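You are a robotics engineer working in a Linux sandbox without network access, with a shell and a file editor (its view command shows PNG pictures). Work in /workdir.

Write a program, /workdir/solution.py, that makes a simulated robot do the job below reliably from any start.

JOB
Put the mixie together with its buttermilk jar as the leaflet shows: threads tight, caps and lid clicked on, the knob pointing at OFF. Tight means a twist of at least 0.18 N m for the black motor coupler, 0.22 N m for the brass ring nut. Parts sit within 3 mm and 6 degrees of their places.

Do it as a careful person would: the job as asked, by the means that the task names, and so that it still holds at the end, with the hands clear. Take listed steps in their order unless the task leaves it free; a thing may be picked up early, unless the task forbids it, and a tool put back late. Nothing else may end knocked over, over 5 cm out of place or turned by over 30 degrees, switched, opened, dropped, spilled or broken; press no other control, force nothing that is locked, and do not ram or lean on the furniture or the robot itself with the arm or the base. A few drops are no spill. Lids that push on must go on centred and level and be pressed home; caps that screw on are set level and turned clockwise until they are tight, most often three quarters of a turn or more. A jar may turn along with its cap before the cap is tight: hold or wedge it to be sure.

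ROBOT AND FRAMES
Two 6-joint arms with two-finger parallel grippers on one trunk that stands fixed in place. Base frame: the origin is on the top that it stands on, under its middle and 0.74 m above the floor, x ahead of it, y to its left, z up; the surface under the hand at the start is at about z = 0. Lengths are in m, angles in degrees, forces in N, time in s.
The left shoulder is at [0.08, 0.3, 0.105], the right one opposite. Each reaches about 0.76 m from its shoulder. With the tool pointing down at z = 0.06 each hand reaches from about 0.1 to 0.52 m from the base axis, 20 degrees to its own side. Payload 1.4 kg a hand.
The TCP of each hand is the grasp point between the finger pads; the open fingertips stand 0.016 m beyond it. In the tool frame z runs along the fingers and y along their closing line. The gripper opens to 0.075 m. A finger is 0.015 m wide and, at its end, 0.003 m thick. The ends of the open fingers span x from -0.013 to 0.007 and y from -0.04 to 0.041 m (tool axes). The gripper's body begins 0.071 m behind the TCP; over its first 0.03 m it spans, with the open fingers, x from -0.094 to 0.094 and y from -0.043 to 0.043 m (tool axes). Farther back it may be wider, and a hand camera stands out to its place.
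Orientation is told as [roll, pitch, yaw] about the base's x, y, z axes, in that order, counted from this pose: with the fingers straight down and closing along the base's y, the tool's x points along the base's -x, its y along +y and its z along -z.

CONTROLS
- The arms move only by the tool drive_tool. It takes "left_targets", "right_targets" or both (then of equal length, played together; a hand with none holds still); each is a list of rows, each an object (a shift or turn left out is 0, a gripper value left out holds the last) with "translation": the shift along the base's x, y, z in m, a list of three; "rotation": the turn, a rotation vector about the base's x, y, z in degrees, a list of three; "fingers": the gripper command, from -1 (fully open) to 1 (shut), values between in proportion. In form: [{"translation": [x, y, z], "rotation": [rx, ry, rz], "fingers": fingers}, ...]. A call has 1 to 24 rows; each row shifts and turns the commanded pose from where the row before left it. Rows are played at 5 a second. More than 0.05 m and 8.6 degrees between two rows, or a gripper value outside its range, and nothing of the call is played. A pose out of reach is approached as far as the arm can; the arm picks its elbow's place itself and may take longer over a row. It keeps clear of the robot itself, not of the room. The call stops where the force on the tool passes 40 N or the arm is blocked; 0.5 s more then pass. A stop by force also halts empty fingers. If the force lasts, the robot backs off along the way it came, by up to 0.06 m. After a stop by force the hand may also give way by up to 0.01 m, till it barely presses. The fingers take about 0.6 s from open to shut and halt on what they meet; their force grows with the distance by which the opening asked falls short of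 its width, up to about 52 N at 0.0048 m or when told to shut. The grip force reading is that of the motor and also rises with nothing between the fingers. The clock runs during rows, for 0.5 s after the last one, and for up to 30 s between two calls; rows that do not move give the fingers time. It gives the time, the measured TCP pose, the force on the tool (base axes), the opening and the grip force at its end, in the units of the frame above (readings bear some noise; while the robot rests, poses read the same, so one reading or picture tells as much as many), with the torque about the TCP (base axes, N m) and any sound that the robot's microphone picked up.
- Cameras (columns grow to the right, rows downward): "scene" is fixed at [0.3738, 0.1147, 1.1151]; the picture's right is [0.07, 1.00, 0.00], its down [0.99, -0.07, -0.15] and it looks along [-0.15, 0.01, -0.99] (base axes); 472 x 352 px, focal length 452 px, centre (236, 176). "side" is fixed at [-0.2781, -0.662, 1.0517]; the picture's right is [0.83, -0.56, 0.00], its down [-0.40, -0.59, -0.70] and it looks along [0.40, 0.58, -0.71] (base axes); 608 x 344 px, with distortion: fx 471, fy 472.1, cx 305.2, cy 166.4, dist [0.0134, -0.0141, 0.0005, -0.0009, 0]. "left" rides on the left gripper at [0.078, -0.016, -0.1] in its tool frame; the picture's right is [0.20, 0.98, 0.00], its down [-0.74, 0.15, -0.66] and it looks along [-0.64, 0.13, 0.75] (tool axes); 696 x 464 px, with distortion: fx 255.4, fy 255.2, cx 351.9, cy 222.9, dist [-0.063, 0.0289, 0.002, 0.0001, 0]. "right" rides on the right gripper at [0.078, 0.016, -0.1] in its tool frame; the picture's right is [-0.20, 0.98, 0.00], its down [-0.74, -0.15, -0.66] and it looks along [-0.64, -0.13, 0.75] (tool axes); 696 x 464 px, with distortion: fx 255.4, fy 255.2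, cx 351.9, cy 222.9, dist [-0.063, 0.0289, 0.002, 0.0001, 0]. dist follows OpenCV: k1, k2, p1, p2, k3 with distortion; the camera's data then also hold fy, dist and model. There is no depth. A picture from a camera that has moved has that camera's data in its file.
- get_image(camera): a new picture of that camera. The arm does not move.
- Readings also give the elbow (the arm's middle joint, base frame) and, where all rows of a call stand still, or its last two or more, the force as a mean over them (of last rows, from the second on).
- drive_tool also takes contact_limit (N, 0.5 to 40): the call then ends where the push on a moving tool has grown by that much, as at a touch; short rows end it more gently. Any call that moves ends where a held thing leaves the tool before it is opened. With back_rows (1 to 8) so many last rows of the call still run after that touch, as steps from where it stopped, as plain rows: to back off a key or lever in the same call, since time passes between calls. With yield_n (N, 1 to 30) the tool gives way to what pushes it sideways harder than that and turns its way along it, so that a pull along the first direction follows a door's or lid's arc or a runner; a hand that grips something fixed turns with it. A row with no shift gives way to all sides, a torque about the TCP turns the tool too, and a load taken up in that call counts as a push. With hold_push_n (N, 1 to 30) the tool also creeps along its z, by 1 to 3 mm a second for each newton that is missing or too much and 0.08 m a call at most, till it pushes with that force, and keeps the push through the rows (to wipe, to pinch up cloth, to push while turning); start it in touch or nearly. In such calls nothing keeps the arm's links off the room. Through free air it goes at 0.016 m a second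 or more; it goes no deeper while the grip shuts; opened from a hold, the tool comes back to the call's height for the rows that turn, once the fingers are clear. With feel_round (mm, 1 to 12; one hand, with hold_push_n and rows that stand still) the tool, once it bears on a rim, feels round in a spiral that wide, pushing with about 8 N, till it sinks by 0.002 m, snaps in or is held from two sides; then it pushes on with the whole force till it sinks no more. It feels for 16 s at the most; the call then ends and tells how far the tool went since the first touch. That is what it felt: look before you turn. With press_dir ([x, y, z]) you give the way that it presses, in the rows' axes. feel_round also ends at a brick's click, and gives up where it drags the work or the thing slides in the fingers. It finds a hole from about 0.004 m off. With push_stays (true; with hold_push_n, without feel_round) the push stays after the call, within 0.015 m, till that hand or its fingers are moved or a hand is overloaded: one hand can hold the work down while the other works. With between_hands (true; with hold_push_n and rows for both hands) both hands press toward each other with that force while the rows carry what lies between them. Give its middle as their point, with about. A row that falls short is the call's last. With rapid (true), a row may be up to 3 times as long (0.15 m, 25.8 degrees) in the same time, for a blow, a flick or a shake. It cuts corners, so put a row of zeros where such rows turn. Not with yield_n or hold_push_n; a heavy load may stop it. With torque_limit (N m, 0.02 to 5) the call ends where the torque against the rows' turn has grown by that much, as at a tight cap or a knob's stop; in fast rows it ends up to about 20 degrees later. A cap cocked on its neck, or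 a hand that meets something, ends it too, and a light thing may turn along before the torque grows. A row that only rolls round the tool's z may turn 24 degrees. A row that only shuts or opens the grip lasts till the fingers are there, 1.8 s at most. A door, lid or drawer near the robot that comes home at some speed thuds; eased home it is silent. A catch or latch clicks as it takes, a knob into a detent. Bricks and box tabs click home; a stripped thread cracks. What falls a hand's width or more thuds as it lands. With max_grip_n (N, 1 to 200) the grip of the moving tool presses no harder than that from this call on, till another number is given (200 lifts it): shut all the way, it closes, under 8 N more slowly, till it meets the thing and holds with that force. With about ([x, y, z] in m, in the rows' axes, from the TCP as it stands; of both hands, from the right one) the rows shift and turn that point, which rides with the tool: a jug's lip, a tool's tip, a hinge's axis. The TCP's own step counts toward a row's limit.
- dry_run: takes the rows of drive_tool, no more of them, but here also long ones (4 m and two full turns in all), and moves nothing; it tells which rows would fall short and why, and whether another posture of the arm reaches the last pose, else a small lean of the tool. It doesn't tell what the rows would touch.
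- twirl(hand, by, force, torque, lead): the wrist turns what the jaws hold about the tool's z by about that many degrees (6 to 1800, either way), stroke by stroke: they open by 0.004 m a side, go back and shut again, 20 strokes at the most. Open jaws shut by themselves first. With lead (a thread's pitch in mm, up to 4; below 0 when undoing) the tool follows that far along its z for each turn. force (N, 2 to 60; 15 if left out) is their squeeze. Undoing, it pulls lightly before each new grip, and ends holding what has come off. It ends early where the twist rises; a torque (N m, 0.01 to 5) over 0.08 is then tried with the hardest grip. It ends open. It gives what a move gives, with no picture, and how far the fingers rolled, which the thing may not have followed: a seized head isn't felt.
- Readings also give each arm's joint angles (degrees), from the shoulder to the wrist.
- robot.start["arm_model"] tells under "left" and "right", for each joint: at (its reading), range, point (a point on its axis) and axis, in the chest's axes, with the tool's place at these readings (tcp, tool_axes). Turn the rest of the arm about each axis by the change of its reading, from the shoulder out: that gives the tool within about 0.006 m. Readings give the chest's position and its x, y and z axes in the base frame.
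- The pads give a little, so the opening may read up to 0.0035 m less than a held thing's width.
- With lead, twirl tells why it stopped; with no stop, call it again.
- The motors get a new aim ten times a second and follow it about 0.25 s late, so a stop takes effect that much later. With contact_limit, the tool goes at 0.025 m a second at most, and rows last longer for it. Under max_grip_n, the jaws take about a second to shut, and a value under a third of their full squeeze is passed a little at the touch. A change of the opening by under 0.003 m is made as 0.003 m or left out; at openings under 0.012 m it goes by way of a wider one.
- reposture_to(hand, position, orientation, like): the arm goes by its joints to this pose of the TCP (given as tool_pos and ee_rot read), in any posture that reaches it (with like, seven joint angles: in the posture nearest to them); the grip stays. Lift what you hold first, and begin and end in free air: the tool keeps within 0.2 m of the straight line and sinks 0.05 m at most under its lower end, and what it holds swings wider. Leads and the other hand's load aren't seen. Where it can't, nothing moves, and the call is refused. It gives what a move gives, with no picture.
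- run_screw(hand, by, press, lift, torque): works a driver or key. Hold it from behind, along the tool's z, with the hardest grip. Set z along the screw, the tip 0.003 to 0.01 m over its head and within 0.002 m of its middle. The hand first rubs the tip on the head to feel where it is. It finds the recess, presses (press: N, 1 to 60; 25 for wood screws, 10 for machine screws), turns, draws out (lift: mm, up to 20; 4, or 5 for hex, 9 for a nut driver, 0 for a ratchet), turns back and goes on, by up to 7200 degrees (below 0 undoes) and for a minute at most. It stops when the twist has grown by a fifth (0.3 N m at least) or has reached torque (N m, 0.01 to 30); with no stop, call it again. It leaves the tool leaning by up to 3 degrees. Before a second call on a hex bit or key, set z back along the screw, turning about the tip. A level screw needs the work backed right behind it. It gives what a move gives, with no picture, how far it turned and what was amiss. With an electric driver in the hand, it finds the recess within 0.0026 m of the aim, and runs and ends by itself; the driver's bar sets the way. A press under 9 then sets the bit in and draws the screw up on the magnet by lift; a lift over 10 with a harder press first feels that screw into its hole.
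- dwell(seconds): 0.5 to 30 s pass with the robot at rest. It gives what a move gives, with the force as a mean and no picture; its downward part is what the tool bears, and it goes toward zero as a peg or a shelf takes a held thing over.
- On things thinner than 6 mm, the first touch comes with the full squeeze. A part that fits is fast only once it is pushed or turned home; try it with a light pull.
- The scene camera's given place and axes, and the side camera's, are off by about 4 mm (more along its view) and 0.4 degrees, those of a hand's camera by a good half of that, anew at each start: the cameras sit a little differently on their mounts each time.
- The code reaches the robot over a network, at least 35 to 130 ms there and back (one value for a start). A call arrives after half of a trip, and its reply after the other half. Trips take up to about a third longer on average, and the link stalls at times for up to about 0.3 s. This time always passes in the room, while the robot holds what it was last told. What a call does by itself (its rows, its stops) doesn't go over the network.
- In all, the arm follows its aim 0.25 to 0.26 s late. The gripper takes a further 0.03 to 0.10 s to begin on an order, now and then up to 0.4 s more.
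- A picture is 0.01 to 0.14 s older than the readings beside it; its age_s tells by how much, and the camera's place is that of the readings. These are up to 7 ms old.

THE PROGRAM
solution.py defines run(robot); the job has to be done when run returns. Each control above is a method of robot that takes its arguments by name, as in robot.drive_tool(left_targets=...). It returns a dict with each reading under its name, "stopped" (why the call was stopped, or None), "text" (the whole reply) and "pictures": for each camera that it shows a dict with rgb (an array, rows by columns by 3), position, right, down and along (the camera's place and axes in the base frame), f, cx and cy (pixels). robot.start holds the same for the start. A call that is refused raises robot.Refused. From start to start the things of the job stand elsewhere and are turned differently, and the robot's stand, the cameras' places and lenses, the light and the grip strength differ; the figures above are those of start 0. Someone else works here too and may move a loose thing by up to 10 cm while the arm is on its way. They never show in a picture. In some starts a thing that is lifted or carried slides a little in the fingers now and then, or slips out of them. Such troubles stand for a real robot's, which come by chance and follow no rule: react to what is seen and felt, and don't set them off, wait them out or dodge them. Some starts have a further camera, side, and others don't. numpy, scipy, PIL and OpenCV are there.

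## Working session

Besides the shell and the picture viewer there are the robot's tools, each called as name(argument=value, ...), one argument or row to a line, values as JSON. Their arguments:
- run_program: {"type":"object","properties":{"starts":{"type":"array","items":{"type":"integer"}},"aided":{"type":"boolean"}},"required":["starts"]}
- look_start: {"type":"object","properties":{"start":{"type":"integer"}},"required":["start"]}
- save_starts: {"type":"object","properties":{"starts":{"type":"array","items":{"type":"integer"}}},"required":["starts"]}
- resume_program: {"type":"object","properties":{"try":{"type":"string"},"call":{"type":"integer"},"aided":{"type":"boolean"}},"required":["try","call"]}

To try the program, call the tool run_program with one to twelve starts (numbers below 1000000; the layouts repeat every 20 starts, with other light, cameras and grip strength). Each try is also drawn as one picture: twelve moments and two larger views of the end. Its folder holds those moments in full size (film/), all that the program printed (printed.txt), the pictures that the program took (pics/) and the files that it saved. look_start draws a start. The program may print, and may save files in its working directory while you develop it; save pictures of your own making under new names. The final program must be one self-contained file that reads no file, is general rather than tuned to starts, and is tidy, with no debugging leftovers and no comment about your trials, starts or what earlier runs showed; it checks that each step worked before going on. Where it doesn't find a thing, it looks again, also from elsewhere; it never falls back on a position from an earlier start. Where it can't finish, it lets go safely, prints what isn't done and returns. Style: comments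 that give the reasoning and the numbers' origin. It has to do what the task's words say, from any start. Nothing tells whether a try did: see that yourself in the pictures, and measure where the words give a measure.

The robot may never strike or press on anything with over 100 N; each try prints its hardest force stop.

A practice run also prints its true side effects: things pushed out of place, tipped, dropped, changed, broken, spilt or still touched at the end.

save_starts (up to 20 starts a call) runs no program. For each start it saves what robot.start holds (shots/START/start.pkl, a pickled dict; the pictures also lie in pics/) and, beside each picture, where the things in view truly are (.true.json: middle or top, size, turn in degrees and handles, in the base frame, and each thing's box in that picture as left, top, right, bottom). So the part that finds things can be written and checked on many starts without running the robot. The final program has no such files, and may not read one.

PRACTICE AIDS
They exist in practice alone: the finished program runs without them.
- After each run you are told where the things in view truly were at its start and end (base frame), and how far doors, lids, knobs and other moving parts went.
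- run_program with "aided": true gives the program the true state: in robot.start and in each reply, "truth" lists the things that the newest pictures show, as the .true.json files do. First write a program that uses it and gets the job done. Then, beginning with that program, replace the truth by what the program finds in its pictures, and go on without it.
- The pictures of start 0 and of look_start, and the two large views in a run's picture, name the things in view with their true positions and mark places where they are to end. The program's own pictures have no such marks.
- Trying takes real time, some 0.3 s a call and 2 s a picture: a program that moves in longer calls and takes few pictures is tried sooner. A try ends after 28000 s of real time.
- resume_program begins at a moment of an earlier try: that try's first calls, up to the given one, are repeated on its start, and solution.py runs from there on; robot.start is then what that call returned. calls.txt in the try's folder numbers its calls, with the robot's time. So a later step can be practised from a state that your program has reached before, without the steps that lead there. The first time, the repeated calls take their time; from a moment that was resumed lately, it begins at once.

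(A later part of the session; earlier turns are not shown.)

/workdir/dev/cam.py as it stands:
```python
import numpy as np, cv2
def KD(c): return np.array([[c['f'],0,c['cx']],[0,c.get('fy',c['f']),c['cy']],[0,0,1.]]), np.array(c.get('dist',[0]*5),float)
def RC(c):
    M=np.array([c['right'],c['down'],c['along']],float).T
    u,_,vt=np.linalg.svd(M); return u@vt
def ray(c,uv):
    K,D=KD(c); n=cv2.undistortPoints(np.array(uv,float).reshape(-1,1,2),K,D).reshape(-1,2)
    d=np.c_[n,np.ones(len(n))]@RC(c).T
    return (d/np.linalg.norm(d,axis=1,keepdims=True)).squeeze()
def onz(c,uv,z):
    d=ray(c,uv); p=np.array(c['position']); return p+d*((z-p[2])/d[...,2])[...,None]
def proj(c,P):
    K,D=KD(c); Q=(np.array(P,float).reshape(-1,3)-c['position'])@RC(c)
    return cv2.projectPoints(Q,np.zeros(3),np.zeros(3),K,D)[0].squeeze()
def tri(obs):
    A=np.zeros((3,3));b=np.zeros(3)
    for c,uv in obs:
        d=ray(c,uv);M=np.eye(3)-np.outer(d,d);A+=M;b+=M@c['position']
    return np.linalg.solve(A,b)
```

run_program(
  starts=[9],
)

```text
start 9: the program ran to its end; ended at 125 s after 139 calls; force stops 0; side effects: none; picture: runs/004_start9/film.png
truly, at the start (base frame, m): mixie motor middle [0.277, 0.11, 0.059], turned -92.0 degrees; grey drip shield middle [0.242, -0.065, 0.008], turned -90.0 degrees; jar spindle middle [0.242, -0.225, 0.042], turned -90.0 degrees; black jar foot middle [0.227, 0.48, 0.037], turned -85.0 degrees; red seal middle [0.223, 0.304, 0.015], turned -85.0 degrees; steel mixie jar middle [0.396, 0.462, 0.038], turned -85.0 degrees; orange spacer middle [0.313, 0.311, 0.016], turned -85.0 degrees; wavy whipper middle [0.332, -0.16, 0.01], turned -90.0 degrees; black motor coupler middle [0.242, -0.145, 0.014], turned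 -90.0 degrees; brass ring nut middle [0.332, -0.07, 0.01], turned -90.0 degrees; blue spindle cap middle [0.332, -0.25, 0.013], turned -90.0 degrees; white jar lid middle [0.442, -0.11, 0.018], turned -90.0 degrees; red lid stopper middle [0.447, -0.26, 0.015], turned -90.0 degrees; speed knob middle [0.408, 0.318, 0.013], turned -85.0 degrees; teal tray middle [0.325, 0.412, 0.011], turned -85.0 degrees; dark green tray middle [0.357, -0.17, 0.007], turned -90.0 degrees
truly, at the end (base frame, m): mixie motor middle [0.277, 0.11, 0.059], turned -92.0 degrees; grey drip shield middle [0.242, -0.065, 0.008], turned -90.0 degrees; jar spindle middle [0.242, -0.225, 0.042], turned -90.0 degrees; black jar foot middle [0.227, 0.48, 0.037], turned -85.0 degrees; red seal middle [0.223, 0.304, 0.015], turned -85.0 degrees; steel mixie jar middle [0.396, 0.462, 0.038], turned -85.0 degrees; orange spacer middle [0.313, 0.311, 0.016], turned -85.0 degrees; wavy whipper middle [0.332, -0.16, 0.01], turned -90.0 degrees; black motor coupler middle [0.242, -0.145, 0.014], turned -90.0 degrees; brass ring nut middle [0.332, -0.07, 0.01], turned -90.0 degrees; blue spindle cap middle [0.332, -0.25, 0.013], turned -90.0 degrees; white jar lid middle [0.442, -0.11, 0.018], turned -90.0 degrees; red lid stopper middle [0.447, -0.26, 0.015], turned -90.0 degrees; speed knob middle [0.408, 0.318, 0.013], turned -85.0 degrees; dark green tray middle [0.357, -0.17, 0.007], turned -90.0 degrees; teal tray middle [0.325, 0.412, 0.011], turned -85.0 degrees
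.1, 0.8] gap 0.0751 None
left cmd [0.35 0.31 0.04] err [-0.4 -0.2  0.2] [0.1 0.4 0. ] q [-2.2, -9.7, 0.0, 135.5, 24.6, 89.0, -1.9] F [1.3, -0.2, 0.3] gap 0.0751 None
left cmd [0.44  0.318 0.04 ] err [-0.1  0.1  0.6] [ 0.2 -0.2  0.1] q [-3.0, 9.5, 0.0, 116.4, 23.9, 88.7, -2.6] F [-2.1, -0.3, -1.2] gap 0.0751 None
left cmd [0.4  0.35 0.13] err [-0.7 -1.2  0.9] [ 0.  -0.4  0. ] q [-7.9, 15.6, 0.0, 84.5, 69.6, 88.6, -7.8] F [-2.8, -0.8, -2.2] gap 0.0751 None
left cmd [0.43 0.48 0.12] err [ 1.1 -1.1  2.1] [ 0.2 -0.5 -0.3] q [-25.7, 32.7, 0.0, 62.2, 74.7, 89.9, -1.0] F [-1.7, -1.6, -0.8] gap 0.0751 None
left cmd [0.3  0.48 0.12] err [ 0.4 -0.2 -1.2] [0.1 0.6 0.1] q [-36.0, 6.8, 0.0, 97.9, 65.9, 88.6, -10.9] F [1.5, 0.5, 0.7] gap 0.0751 None
left cmd [0.25 0.5  0.1 ] err [2.1 0.3 2. ] [ 0.4 -0.4 -0.5] q [-46.0, 10.4, 0.0, 98.3, 70.6, 90.0, -1.5] F [-0.4, 0.2, 0.2] gap 0.0751 None
left cmd [0.28 0.53 0.1 ] err [ 0.4 -0.7 -0.2] [-0.2  0.2 -0.2] q [-46.7, -19.1, 0.0, 135.0, 19.4, 88.7, -1.3] F [0.6, 1.0, 0.9] gap 0.0751 None
right cmd [ 0.26 -0.22  0.11] err [ 0.8 -0.8  0.6] [ 0.1  0.4 -0.2] q [21.2, -2.2, 0.0, 110.1, 72.5, 89.8, 1.3] F [1.7, 0.0, 0.0] gap 0.0751 None
right cmd [ 0.27 -0.2   0.11] err [0.2 0.5 1. ] [0.  0.2 0.2] q [26.7, -27.0, 0.0, 130.5, 46.9, 93.1, 5.6] F [2.5, -0.6, 0.2] gap 0.0751 None
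right cmd [ 0.26 -0.13  0.11] err [ 0.9 -0.9 -0.7] [ 0.1 -0.5 -0.1] q [34.7, 5.2, 0.0, 102.6, 71.6, 90.2, 34.8] F [-1.2, -0.5, -0.5] gap 0.0751 None
right cmd [ 0.28 -0.12  0.05] err [0.6 0.2 2.4] [-0.  -0.4 -0.3] q [34.3, 12.3, 0.0, 107.6, 59.7, 90.2, 34.6] F [-0.8, 0.9, 0.3] gap 0.0751 None
right cmd [ 0.28  -0.065  0.04 ] err [ 0.3 -0.8 -1.1] [ 0.   0.5 -0.5] q [49.2, 3.0, 0.0, 122.1, 33.3, 101.7, 27.5] F [1.4, 1.1, 0.3] gap 0.0751 None
right cmd [ 0.36 -0.06  0.05] err [ 0.3 -1.4  1.1] [ 0.2 -0.5 -0.3] q [39.3, 17.5, 0.0, 101.2, 42.0, 96.8, 18.5] F [-1.6, -1.0, -0.2] gap 0.0751 None
right cmd [ 0.36 -0.16  0.05] err [ 1.4 -0.8 -1.7] [-0.4  0.1  0.2] q [23.9, 15.6, 0.0, 103.5, 52.0, 94.3, 23.3] F [0.2, 0.1, -0.1] gap 0.0751 None
right cmd [ 0.45 -0.11  0.06] err [-0.1 -2.9  1.2] [-0.3  0.1 -0.6] q [25.9, 27.8, 0.0, 84.2, 48.3, 92.4, 6.1] F [-1.6, -1.1, 0.0] gap 0.0751 None
right cmd [ 0.47 -0.26  0.05] err [ 0.  -0.5 -2. ] [-0.2  0.5 -0.2] q [6.2, 16.1, 0.0, 106.2, 28.4, 93.3, 5.5] F [1.5, 1.2, 1.9] gap 0.0751 None
right cmd [ 0.37 -0.26  0.05] err [ 2.7 -1.6 -1.1] [-0.2 -0.1  0.2] q [6.8, 11.8, 0.0, 108.1, 50.1, 91.3, 6.5] F [1.8, -0.3, -1.0] gap 0.0751 None
```

```bash
cd /workdir; head -78 runs/004_start9/printed.txt | cut -c1-200 | sed 's/q \[.*\] F/F/' | awk '{$1=$1};1' | cut -c1-100; ls runs/004_start9; python3 -c "
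import cv2,numpy as np,pickle
L=pickle.load(open('runs/004_start9/log.pkl','rb'))
a=[l[2]['rgb'][::-1,::-1,::-1][150:] for l in L[10:]]
cv2.imwrite('pics/t.png',np.vstack([np.hstack(a[2*i:2*i+2]) for i in range(4)]))
cv2.imwrite('pics/t2.png',np.vstack([np.hstack(a[2*i:2*i+2]) for i in range(4,8)]))
cv2.imwrite('pics/t3.png',np.vstack([np.hstack(a[2*i:2*i+2]) for i in range(8,13)]))
"
```

```text
left cmd [0.33 0.28 0.15] err [ 0.5 1.9 -1.3] [-0. 0.5 0.7] F [6.6, -1.4, 3.4] gap 0.0751 None
left cmd [0.307 0.109 0.15 ] err [0.3 0.8 0.5] [-0.5 -0.1 0.1] F [4.1, -2.6, 3.1] gap 0.0751 None
still t 4.8 err [0.5 1. 0.3] [-0.4 -0.2 0.2] F [0.0, -0.3, 0.2] [-0.01, 0.03, 0.0]
still t 6.5 err [0.4 1. 0.3] [-0.4 -0.2 0.2] F [0.2, -0.9, 0.3] [-0.01, -0.01, 0.0]
still t 8.1 err [0.4 1. 0.3] [-0.4 -0.2 0.2] F [1.0, 0.4, -0.1] [-0.01, 0.01, -0.04]
+0 t 9.0 err [-0.3 1.1 0.3] [-0.4 -0.2 0.2] F [-2.4, 2.9, -2.1] [0.01, -0.01, 0.05]
+0 t 9.8 err [-0.6 0. 0.2] [-0.4 -0.2 0.1] F [-2.5, 2.5, 0.5] [0.0, 0.05, 0.01]
+0 t 10.6 err [0.4 0.3 0.8] [-0.4 -0.2 0.3] F [-3.6, 1.9, -3.6] [-0.02, -0.05, 0.04]
+0 t 11.5 err [-0.1 0.5 0.6] [-0.5 -0.3 0.2] F [-1.6, 1.1, 0.3] [-0.02, 0.01, 0.04]
+0 t 12.3 err [-0.5 0.3 0.3] [-0.4 -0.2 0.1] F [-5.4, 3.2, -3.8] [-0.09, -0.07, 0.06]
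+0 t 13.3 err [-0.2 -1.5 1.1] [-0.5 -0.4 0.1] F [4.2, -2.7, 2.8] [0.04, 0.08, -0.03]
-0 t 14.2 err [ 0.7 -1.4 0.9] [-0.5 -0.3 0.1] F [0.6, -0.2, 0.2] [0.01, 0.02, 0.01]
-0 t 15.1 err [ 0.2 -0.4 -0.9] [-0.2 0.1 -0. ] F [2.4, -2.7, 1.7] [-0.02, 0.02, 0.03]
-0 t 15.9 err [ 0.9 -0.6 -1.1] [-0.2 0.1 -0. ] F [1.1, -0.4, 2.0] [-0.01, 0.0, -0.01]
-0 t 16.8 err [ 0.6 -0.7 -1.4] [-0. 0.3 -0.1] F [0.2, 1.1, -0.5] [0.01, 0.0, -0.08]
-0 t 17.6 err [ 0.4 0.1 -1.5] [-0. 0.3 -0. ] F [2.0, -1.6, 1.1] [0.0, 0.04, -0.02]
-0 t 18.4 err [ 1. 0.5 -1.3] [-0. 0.3 -0. ] F [3.8, -2.9, 3.2] [0.0, 0.03, -0.06]
-0 t 19.3 err [ 0.6 0.6 -0.4] [-0.1 0.2 -0. ] F [2.1, -0.8, 0.8] [-0.03, 0.02, -0.03]
-0 t 20.3 err [ 0.6 -0.1 -1. ] [-0. 0.3 -0. ] F [2.4, -1.3, 0.5] [0.03, 0.02, -0.02]
-0 t 21.2 err [ 0.1 0.6 -1.4] [ 0.1 0.4 -0. ] F [2.6, -0.9, 0.7] [0.02, 0.02, -0.05]
-0 t 22.0 err [ 1.2 0.7 -1.5] [ 0.1 0.4 -0. ] F [1.5, -0.1, 1.2] [-0.04, 0.08, 0.01]
-0 t 22.9 err [-0.1 0.2 -1.5] [ 0.1 0.4 -0.1] F [1.8, -1.0, 0.9] [0.03, 0.01, -0.04]
-0 t 23.7 err [ 1. 0.3 -1.5] [ 0.1 0.4 -0.1] F [0.8, -1.8, 1.3] [0.0, 0.02, 0.0]
+0 t 24.7 err [ 0. 0.3 -1.5] [ 0.1 0.4 -0.1] F [2.0, -0.2, -0.5] [0.01, 0.05, 0.01]
+0 t 25.6 err [-0.9 0.4 -1.4] [ 0.2 0.5 -0.1] F [-5.3, 5.2, -4.4] [-0.11, -0.02, -0.04]
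+0 t 26.5 err [ 0.1 0.9 -0.7] [0. 0.2 0.2] F [-5.6, 2.9, -3.5] [-0.05, 0.02, 0.06]
+0 t 27.3 err [-0.8 0.4 -0.5] [-0. 0.1 0.1] F [-2.0, 2.1, -0.9] [-0.05, 0.01, 0.02]
+0 t 28.1 err [-0.6 -0.3 -0.2] [-0.1 0.1 0.1] F [-3.3, 1.0, -2.4] [-0.05, -0.01, 0.01]
+0 t 29.0 err [-0.7 -0.9 0.2] [-0.2 -0.1 0.1] F [-1.4, 1.6, -1.2] [-0.04, -0.02, 0.02]
+1 t 30.0 err [-0.2 -1.4 0.5] [-0.2 -0.1 -0. ] F [-1.0, 0.1, -0.4] [-0.02, 0.02, 0.04]
+1 t 30.8 err [-0.2 -2.4 0.5] [-0.2 -0.1 -0. ] F [-0.6, 0.4, -0.1] [-0.03, 0.0, 0.02]
+1 t 31.6 err [ 0.4 -2.7 0.5] [-0.2 -0.1 -0. ] F [0.1, -1.1, 0.4] [0.0, 0.06, 0.02]
+1 t 32.5 err [ 0.6 -2.4 -0.3] [-0.1 0.1 0.1] F [2.2, -2.7, 1.0] [-0.02, -0.04, 0.03]
+1 t 33.3 err [-0.8 -1.9 -1.7] [0.1 0.3 0.1] F [0.7, -1.6, 0.7] [-0.01, 0.06, 0.04]
+1 t 34.2 err [ 0.4 -1.2 -1.7] [0.1 0.3 0.1] F [1.1, -1.1, 0.4] [0.01, -0.02, -0.01]
-1 t 35.2 err [-0.9 -1.6 -1.4] [ 0.2 0.3 -0.1] F [0.3, -0.5, -0.4] [-0.02, -0.01, -0.05]
-1 t 36.0 err [-0.4 -0.1 -1.5] [ 0.2 0.3 -0. ] F [-0.1, -0.4, -1.0] [-0.03, 0.0, 0.0]
-1 t 36.9 err [-0.7 0.3 -1.6] [ 0.2 0.2 -0. ] F [0.5, -0.2, -0.1] [0.03, -0.01, -0.01]
-1 t 37.7 err [-0.5 1.2 -1.4] [ 0.2 0.2 -0. ] F [-1.6, 2.3, -1.6] [-0.03, 0.0, 0.0]
-1 t 38.5 err [0.5 1.2 0.3] [0. 0. 0.] F [0.1, 1.6, -1.0] [-0.04, 0.0, -0.04]
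-1 t 39.4 err [0.6 0.6 0.3] [-0.2 -0.1 -0. ] F [-1.1, 0.9, -1.0] [-0.01, 0.0, -0.03]
-1 t 40.2 err [0.2 1. 0.4] [-0.2 -0.1 -0. ] F [-1.1, 1.6, -1.4] [-0.02, -0.01, -0.01]
-1 t 41.1 err [0.3 0.6 0.6] [-0.3 -0.2 -0. ] F [0.4, 0.6, 0.1] [-0.01, 0.02, -0.05]
-1 t 41.9 err [0.8 1.2 0.9] [-0.3 -0.2 -0.1] F [-1.8, 1.9, -1.1] [-0.04, -0.03, -0.06]
-1 t 42.8 err [0.2 0.5 0.7] [-0.3 -0.2 -0.1] F [-1.4, 1.7, -1.3] [-0.06, 0.0, 0.0]
-1 t 43.6 err [0.2 1.1 0.2] [-0.2 -0.1 -0.1] F [-1.8, 1.4, -0.4] [-0.02, 0.0, -0.04]
-1 t 44.4 err [0.3 0.8 0.4] [-0.3 -0.2 -0.1] F [-0.5, 1.2, -0.2] [-0.02, 0.0, -0.03]
+1 t 45.4 err [0.6 0.3 0.8] [-0.3 -0.2 -0. ] F [4.8, -3.3, 1.7] [-0.05, 0.02, -0.04]
+1 t 46.2 err [ 0.4 -1. 0.6] [-0.3 -0.2 -0.1] F [-0.7, -0.4, 0.2] [0.01, 0.02, -0.02]
+1 t 47.1 err [ 0.6 -1. 0.9] [-0.2 -0.1 -0. ] F [-0.5, -0.2, -0.5] [-0.04, 0.01, 0.03]
+1 t 47.9 err [ 0.4 -1.7 0.6] [-0.1 -0. -0. ] F [1.9, -0.9, 0.7] [-0.02, -0.03, 0.02]
+1 t 48.8 err [ 0. -1.8 -0.3] [-0. 0.1 0.1] F [0.9, -1.0, 1.0] [-0.02, 0.03, 0.0]
+1 t 49.6 err [ 0. -2.6 -0.3] [-0. 0.1 -0. ] F [1.7, -0.8, 0.6] [-0.01, -0.03, 0.0]
+2 t 50.6 err [-0.3 -2.3 -1.2] [ 0. 0.2 -0. ] F [-1.1, -0.6, 0.4] [-0.02, -0.01, 0.0]
+2 t 51.4 err [-0.2 -2.3 -2.2] [0. 0.2 0.1] F [0.5, -0.8, 0.3] [-0.04, -0.06, 0.01]
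+2 t 52.3 err [-0.7 -1.7 -3.1] [0.2 0.4 0.1] F [0.2, 0.0, -1.2] [-0.02, -0.03, -0.01]
+2 t 53.1 err [-0.1 -2. -1.9] [0. 0.2 0.1] F [-0.9, 0.7, -0.9] [-0.02, 0.03, 0.02]
+2 t 54.0 err [-0.7 -1.6 -2.2] [0.1 0.3 0.1] F [-0.7, -0.7, -1.7] [0.01, -0.04, 0.0]
+2 t 54.8 err [-0.3 -1.5 -1.5] [ 0. 0.2 -0. ] F [-1.4, 1.2, -1.2] [-0.01, -0.01, 0.01]
-2 t 55.8 err [-0.2 -1.3 -0.3] [-0. 0.1 -0. ] F [0.4, -0.4, -0.4] [-0.03, -0.01, 0.06]
-2 t 56.6 err [-0.8 -1.3 -0.5] [ 0.1 0.3 -0. ] F [-0.4, 0.7, 0.2] [0.0, 0.06, 0.02]
-2 t 57.5 err [-0.6 -1.1 0.2] [ 0.1 0.3 -0. ] F [1.0, -1.4, 1.3] [0.0, 0.06, -0.03]
-2 t 58.3 err [-1. -0.7 -0.4] [ 0.2 0.5 -0. ] F [1.6, -0.9, 1.7] [0.02, 0.01, 0.02]
-2 t 59.2 err [-1.5 -1.6 -1.1] [ 0.2 0.5 -0.2] F [2.7, -1.1, 2.9] [0.05, 0.09, -0.05]
-2 t 60.0 err [-1. -0.3 -0.8] [ 0.3 0.5 -0. ] F [0.9, -1.1, 0.6] [0.03, 0.05, 0.0]
-2 t 60.9 err [-0.9 -0.5 -0.6] [ 0.2 0.5 -0. ] F [3.5, -3.4, 1.2] [-0.02, 0.05, 0.02]
-2 t 61.7 err [-1.7 -1.4 -1.5] [ 0.3 0.5 -0.2] F [-2.6, 2.2, -2.0] [0.02, 0.08, -0.02]
-2 t 62.5 err [-1.5 -0.3 -1.1] [ 0.3 0.5 -0. ] F [0.4, 0.1, 0.1] [0.02, 0.05, 0.0]
-2 t 63.4 err [-1.2 -0.9 -1.3] [ 0.2 0.5 -0. ] F [1.1, -1.1, 1.4] [0.0, -0.01, -0.01]
-2 t 64.2 err [-1.3 -0.2 -1.4] [ 0.3 0.5 -0. ] F [2.5, -2.3, 0.7] [0.06, 0.01, -0.02]
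-2 t 65.0 err [-1.7 -1.4 -0.9] [ 0.2 0.5 -0.2] F [5.4, -3.9, 2.9] [0.08, 0.09, -0.02]
+2 t 66.0 err [-1.2 -0.5 -2.3] [ 0.3 0.5 -0. ] F [0.2, -0.4, -1.0] [0.0, 0.0, -0.01]
+2 t 66.9 err [-0.7 -0.6 -2.4] [ 0.2 0.5 -0. ] F [-3.8, 2.6, -2.5] [-0.04, -0.01, 0.03]
+2 t 67.7 err [-0.5 -0.6 -3.1] [ 0.1 0.3 -0. ] F [-1.5, 0.6, -0.5] [-0.01, 0.02, 0.0]
+2 t 68.6 err [ 0.3 -1.2 -1.6] [-0. 0.1 -0. ] F [0.2, 0.8, -0.8] [-0.05, 0.01, 0.02]
+2 t 69.4 err [-0.3 -1.1 -1.1] [-0. 0.1 -0. ] F [-1.4, 0.5, -1.1] [-0.05, 0.01, 0.03]
+2 t 70.2 err [-0.2 -1.2 -2.2] [-0. 0.1 -0. ] F [-0.5, 0.0, -0.9] [-0.03, 0.0, -0.03]
left cmd [0.33 0.09 0.14] err [-0.7 0.4 -1.3] [0.2 0.3 0.2] F [1.1, -0.9, 1.2] gap 0.0751 None
calls.txt
film
film.png
log.pkl
pics
printed.txt
solution.py
```

View /workdir/pics/t.png

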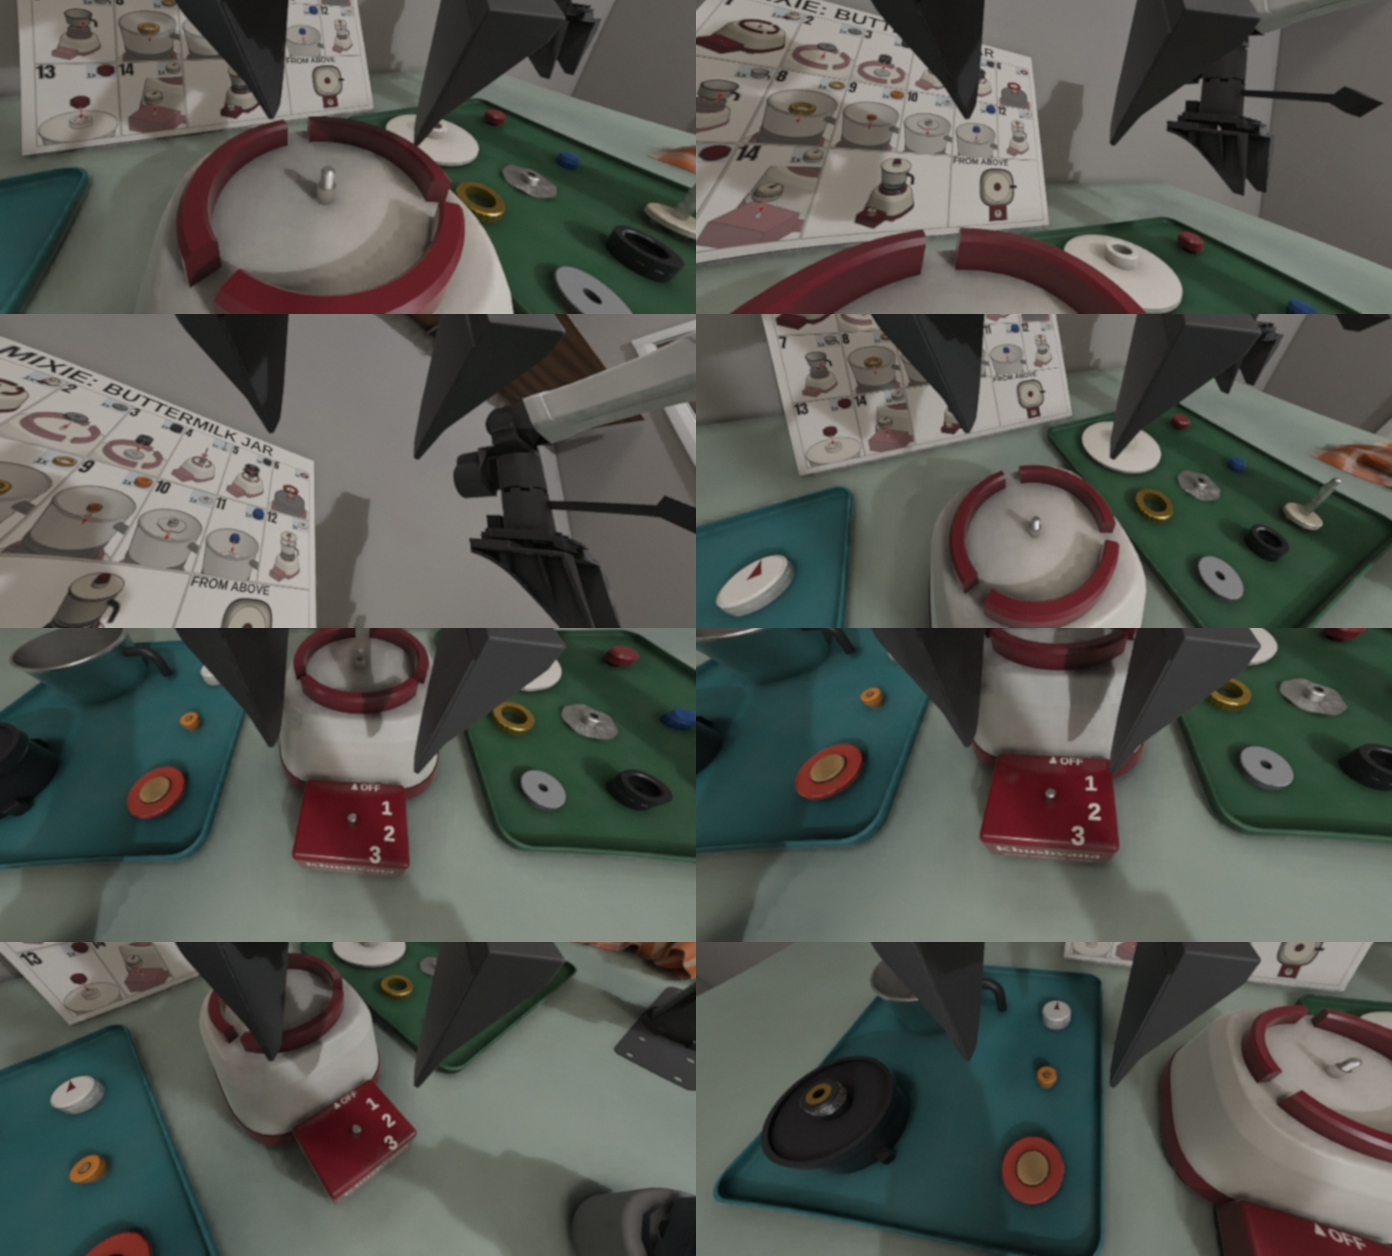

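View /workdir/pics/t2.png

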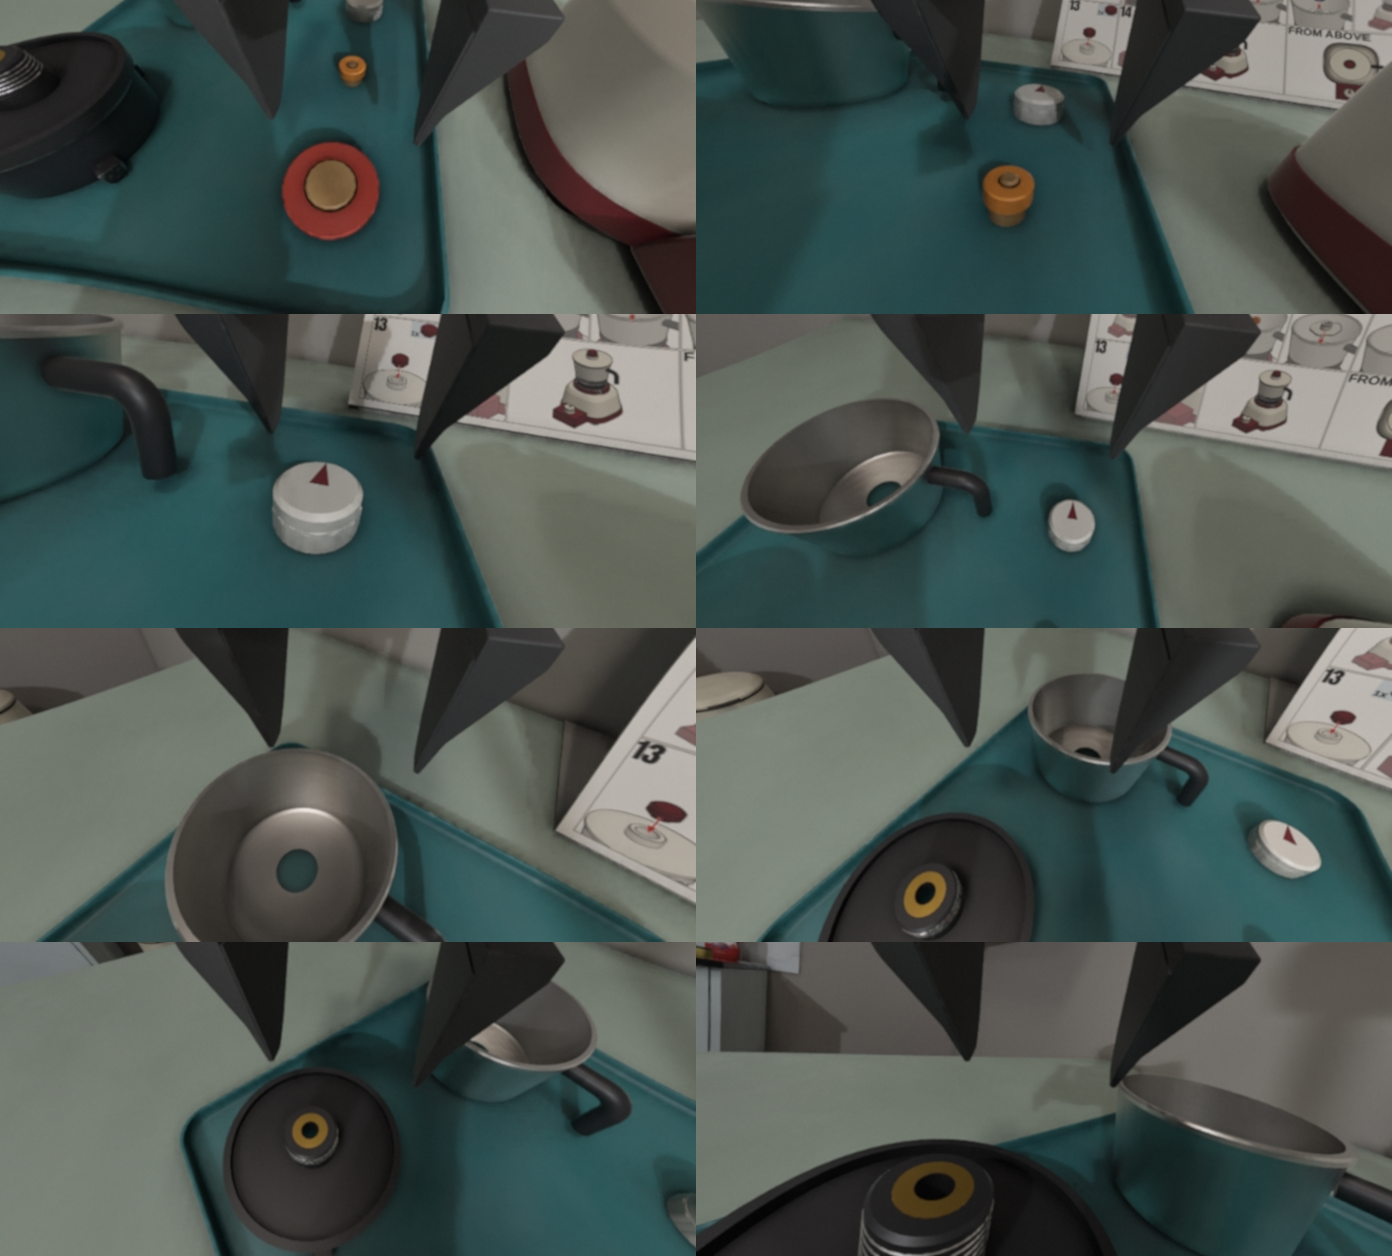

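View /workdir/pics/t3.png

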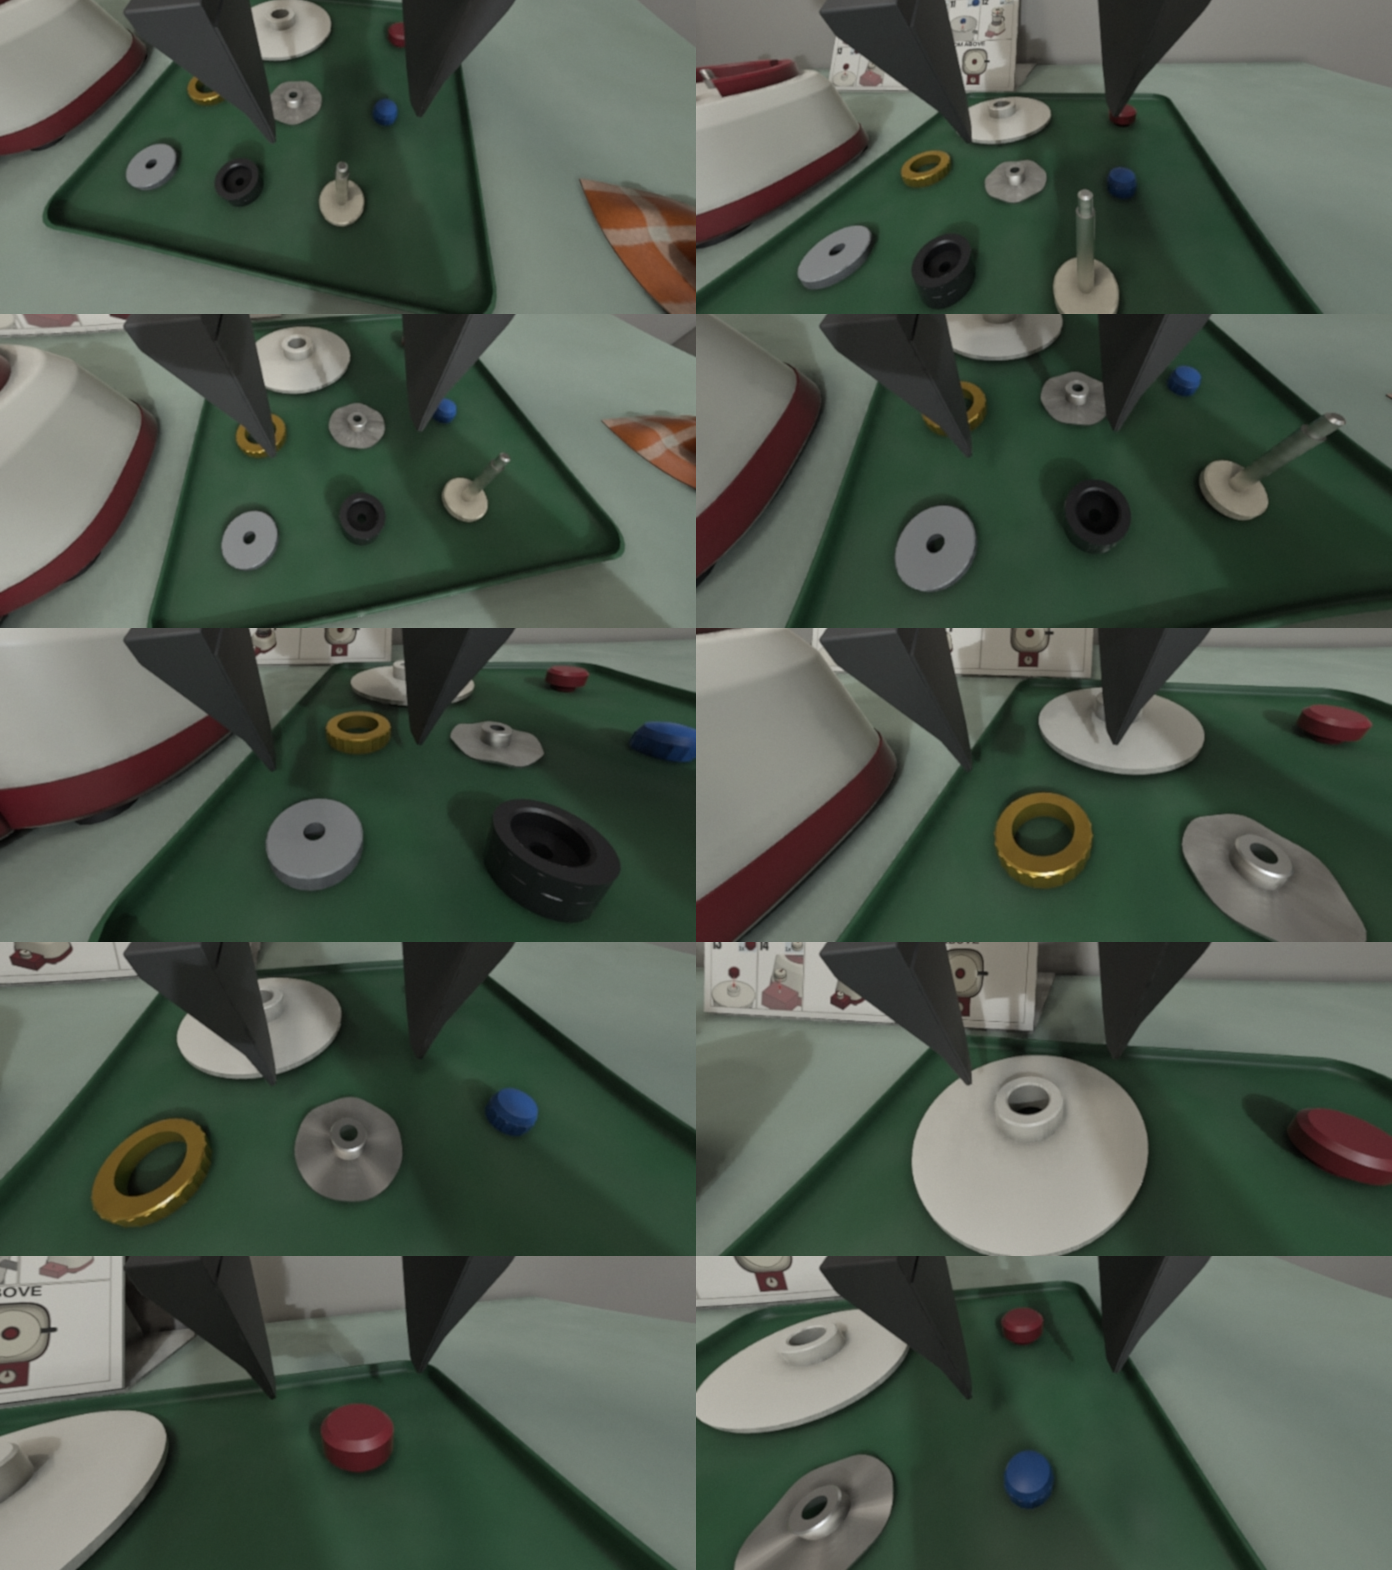

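```bash
cd /workdir
python3 -c "
import cv2,numpy as np,pickle,sys,json
sys.path.insert(0,'dev')
from cam import *
L=pickle.load(open('runs/004_start9/log.pkl','rb'))
def crop(i,u,v,w,g=1.):
    a=L[10+i][2]['rgb'][::-1,::-1,::-1]
    v+=150
    c=cv2.getRectSubPix(np.ascontiguousarray(a),(w,w),(u,v))
    c=(255*(c/255.)**g*1.3).clip(0,255).astype('u1')
    return cv2.resize(c,(360,360),interpolation=cv2.INTER_CUBIC)
a=[crop(0,215,270,90,.7),crop(0,440,200,90,.7),crop(1,245,255,120,.7),crop(0,325,185,60),
   crop(17,390,245,130,.8),crop(20,552,230,150,.5),crop(8,90,130,180,.5),crop(9,313,195,80),
   crop(15,232,245,160,.7),crop(5,355,165,40),crop(23,333,165,90),crop(21,567,232,90)]
cv2.imwrite('pics/t.png',np.vstack([np.hstack(a[4*i:4*i+4]) for i in range(3)]))
for i,P,uv in ((0,[.307,.109,.117],(328,172)),(10,[.408,.318,.022],(318,170)),(8,[.223,.304,.017],(331,190)),(20,[.242,-.065,.012],(314,202)),(25,[.332,-.25,.021],(333,215))):
    print(proj(L[10+i][2],P).round(1),695-uv[0],463-150-uv[1])
"
```

```text
[370.  142.5] 367 141
[367.1 143.6] 377 143
[359.7 134. ] 364 123
[362.1 112.3] 381 111
[357.3 103.3] 362 98
```

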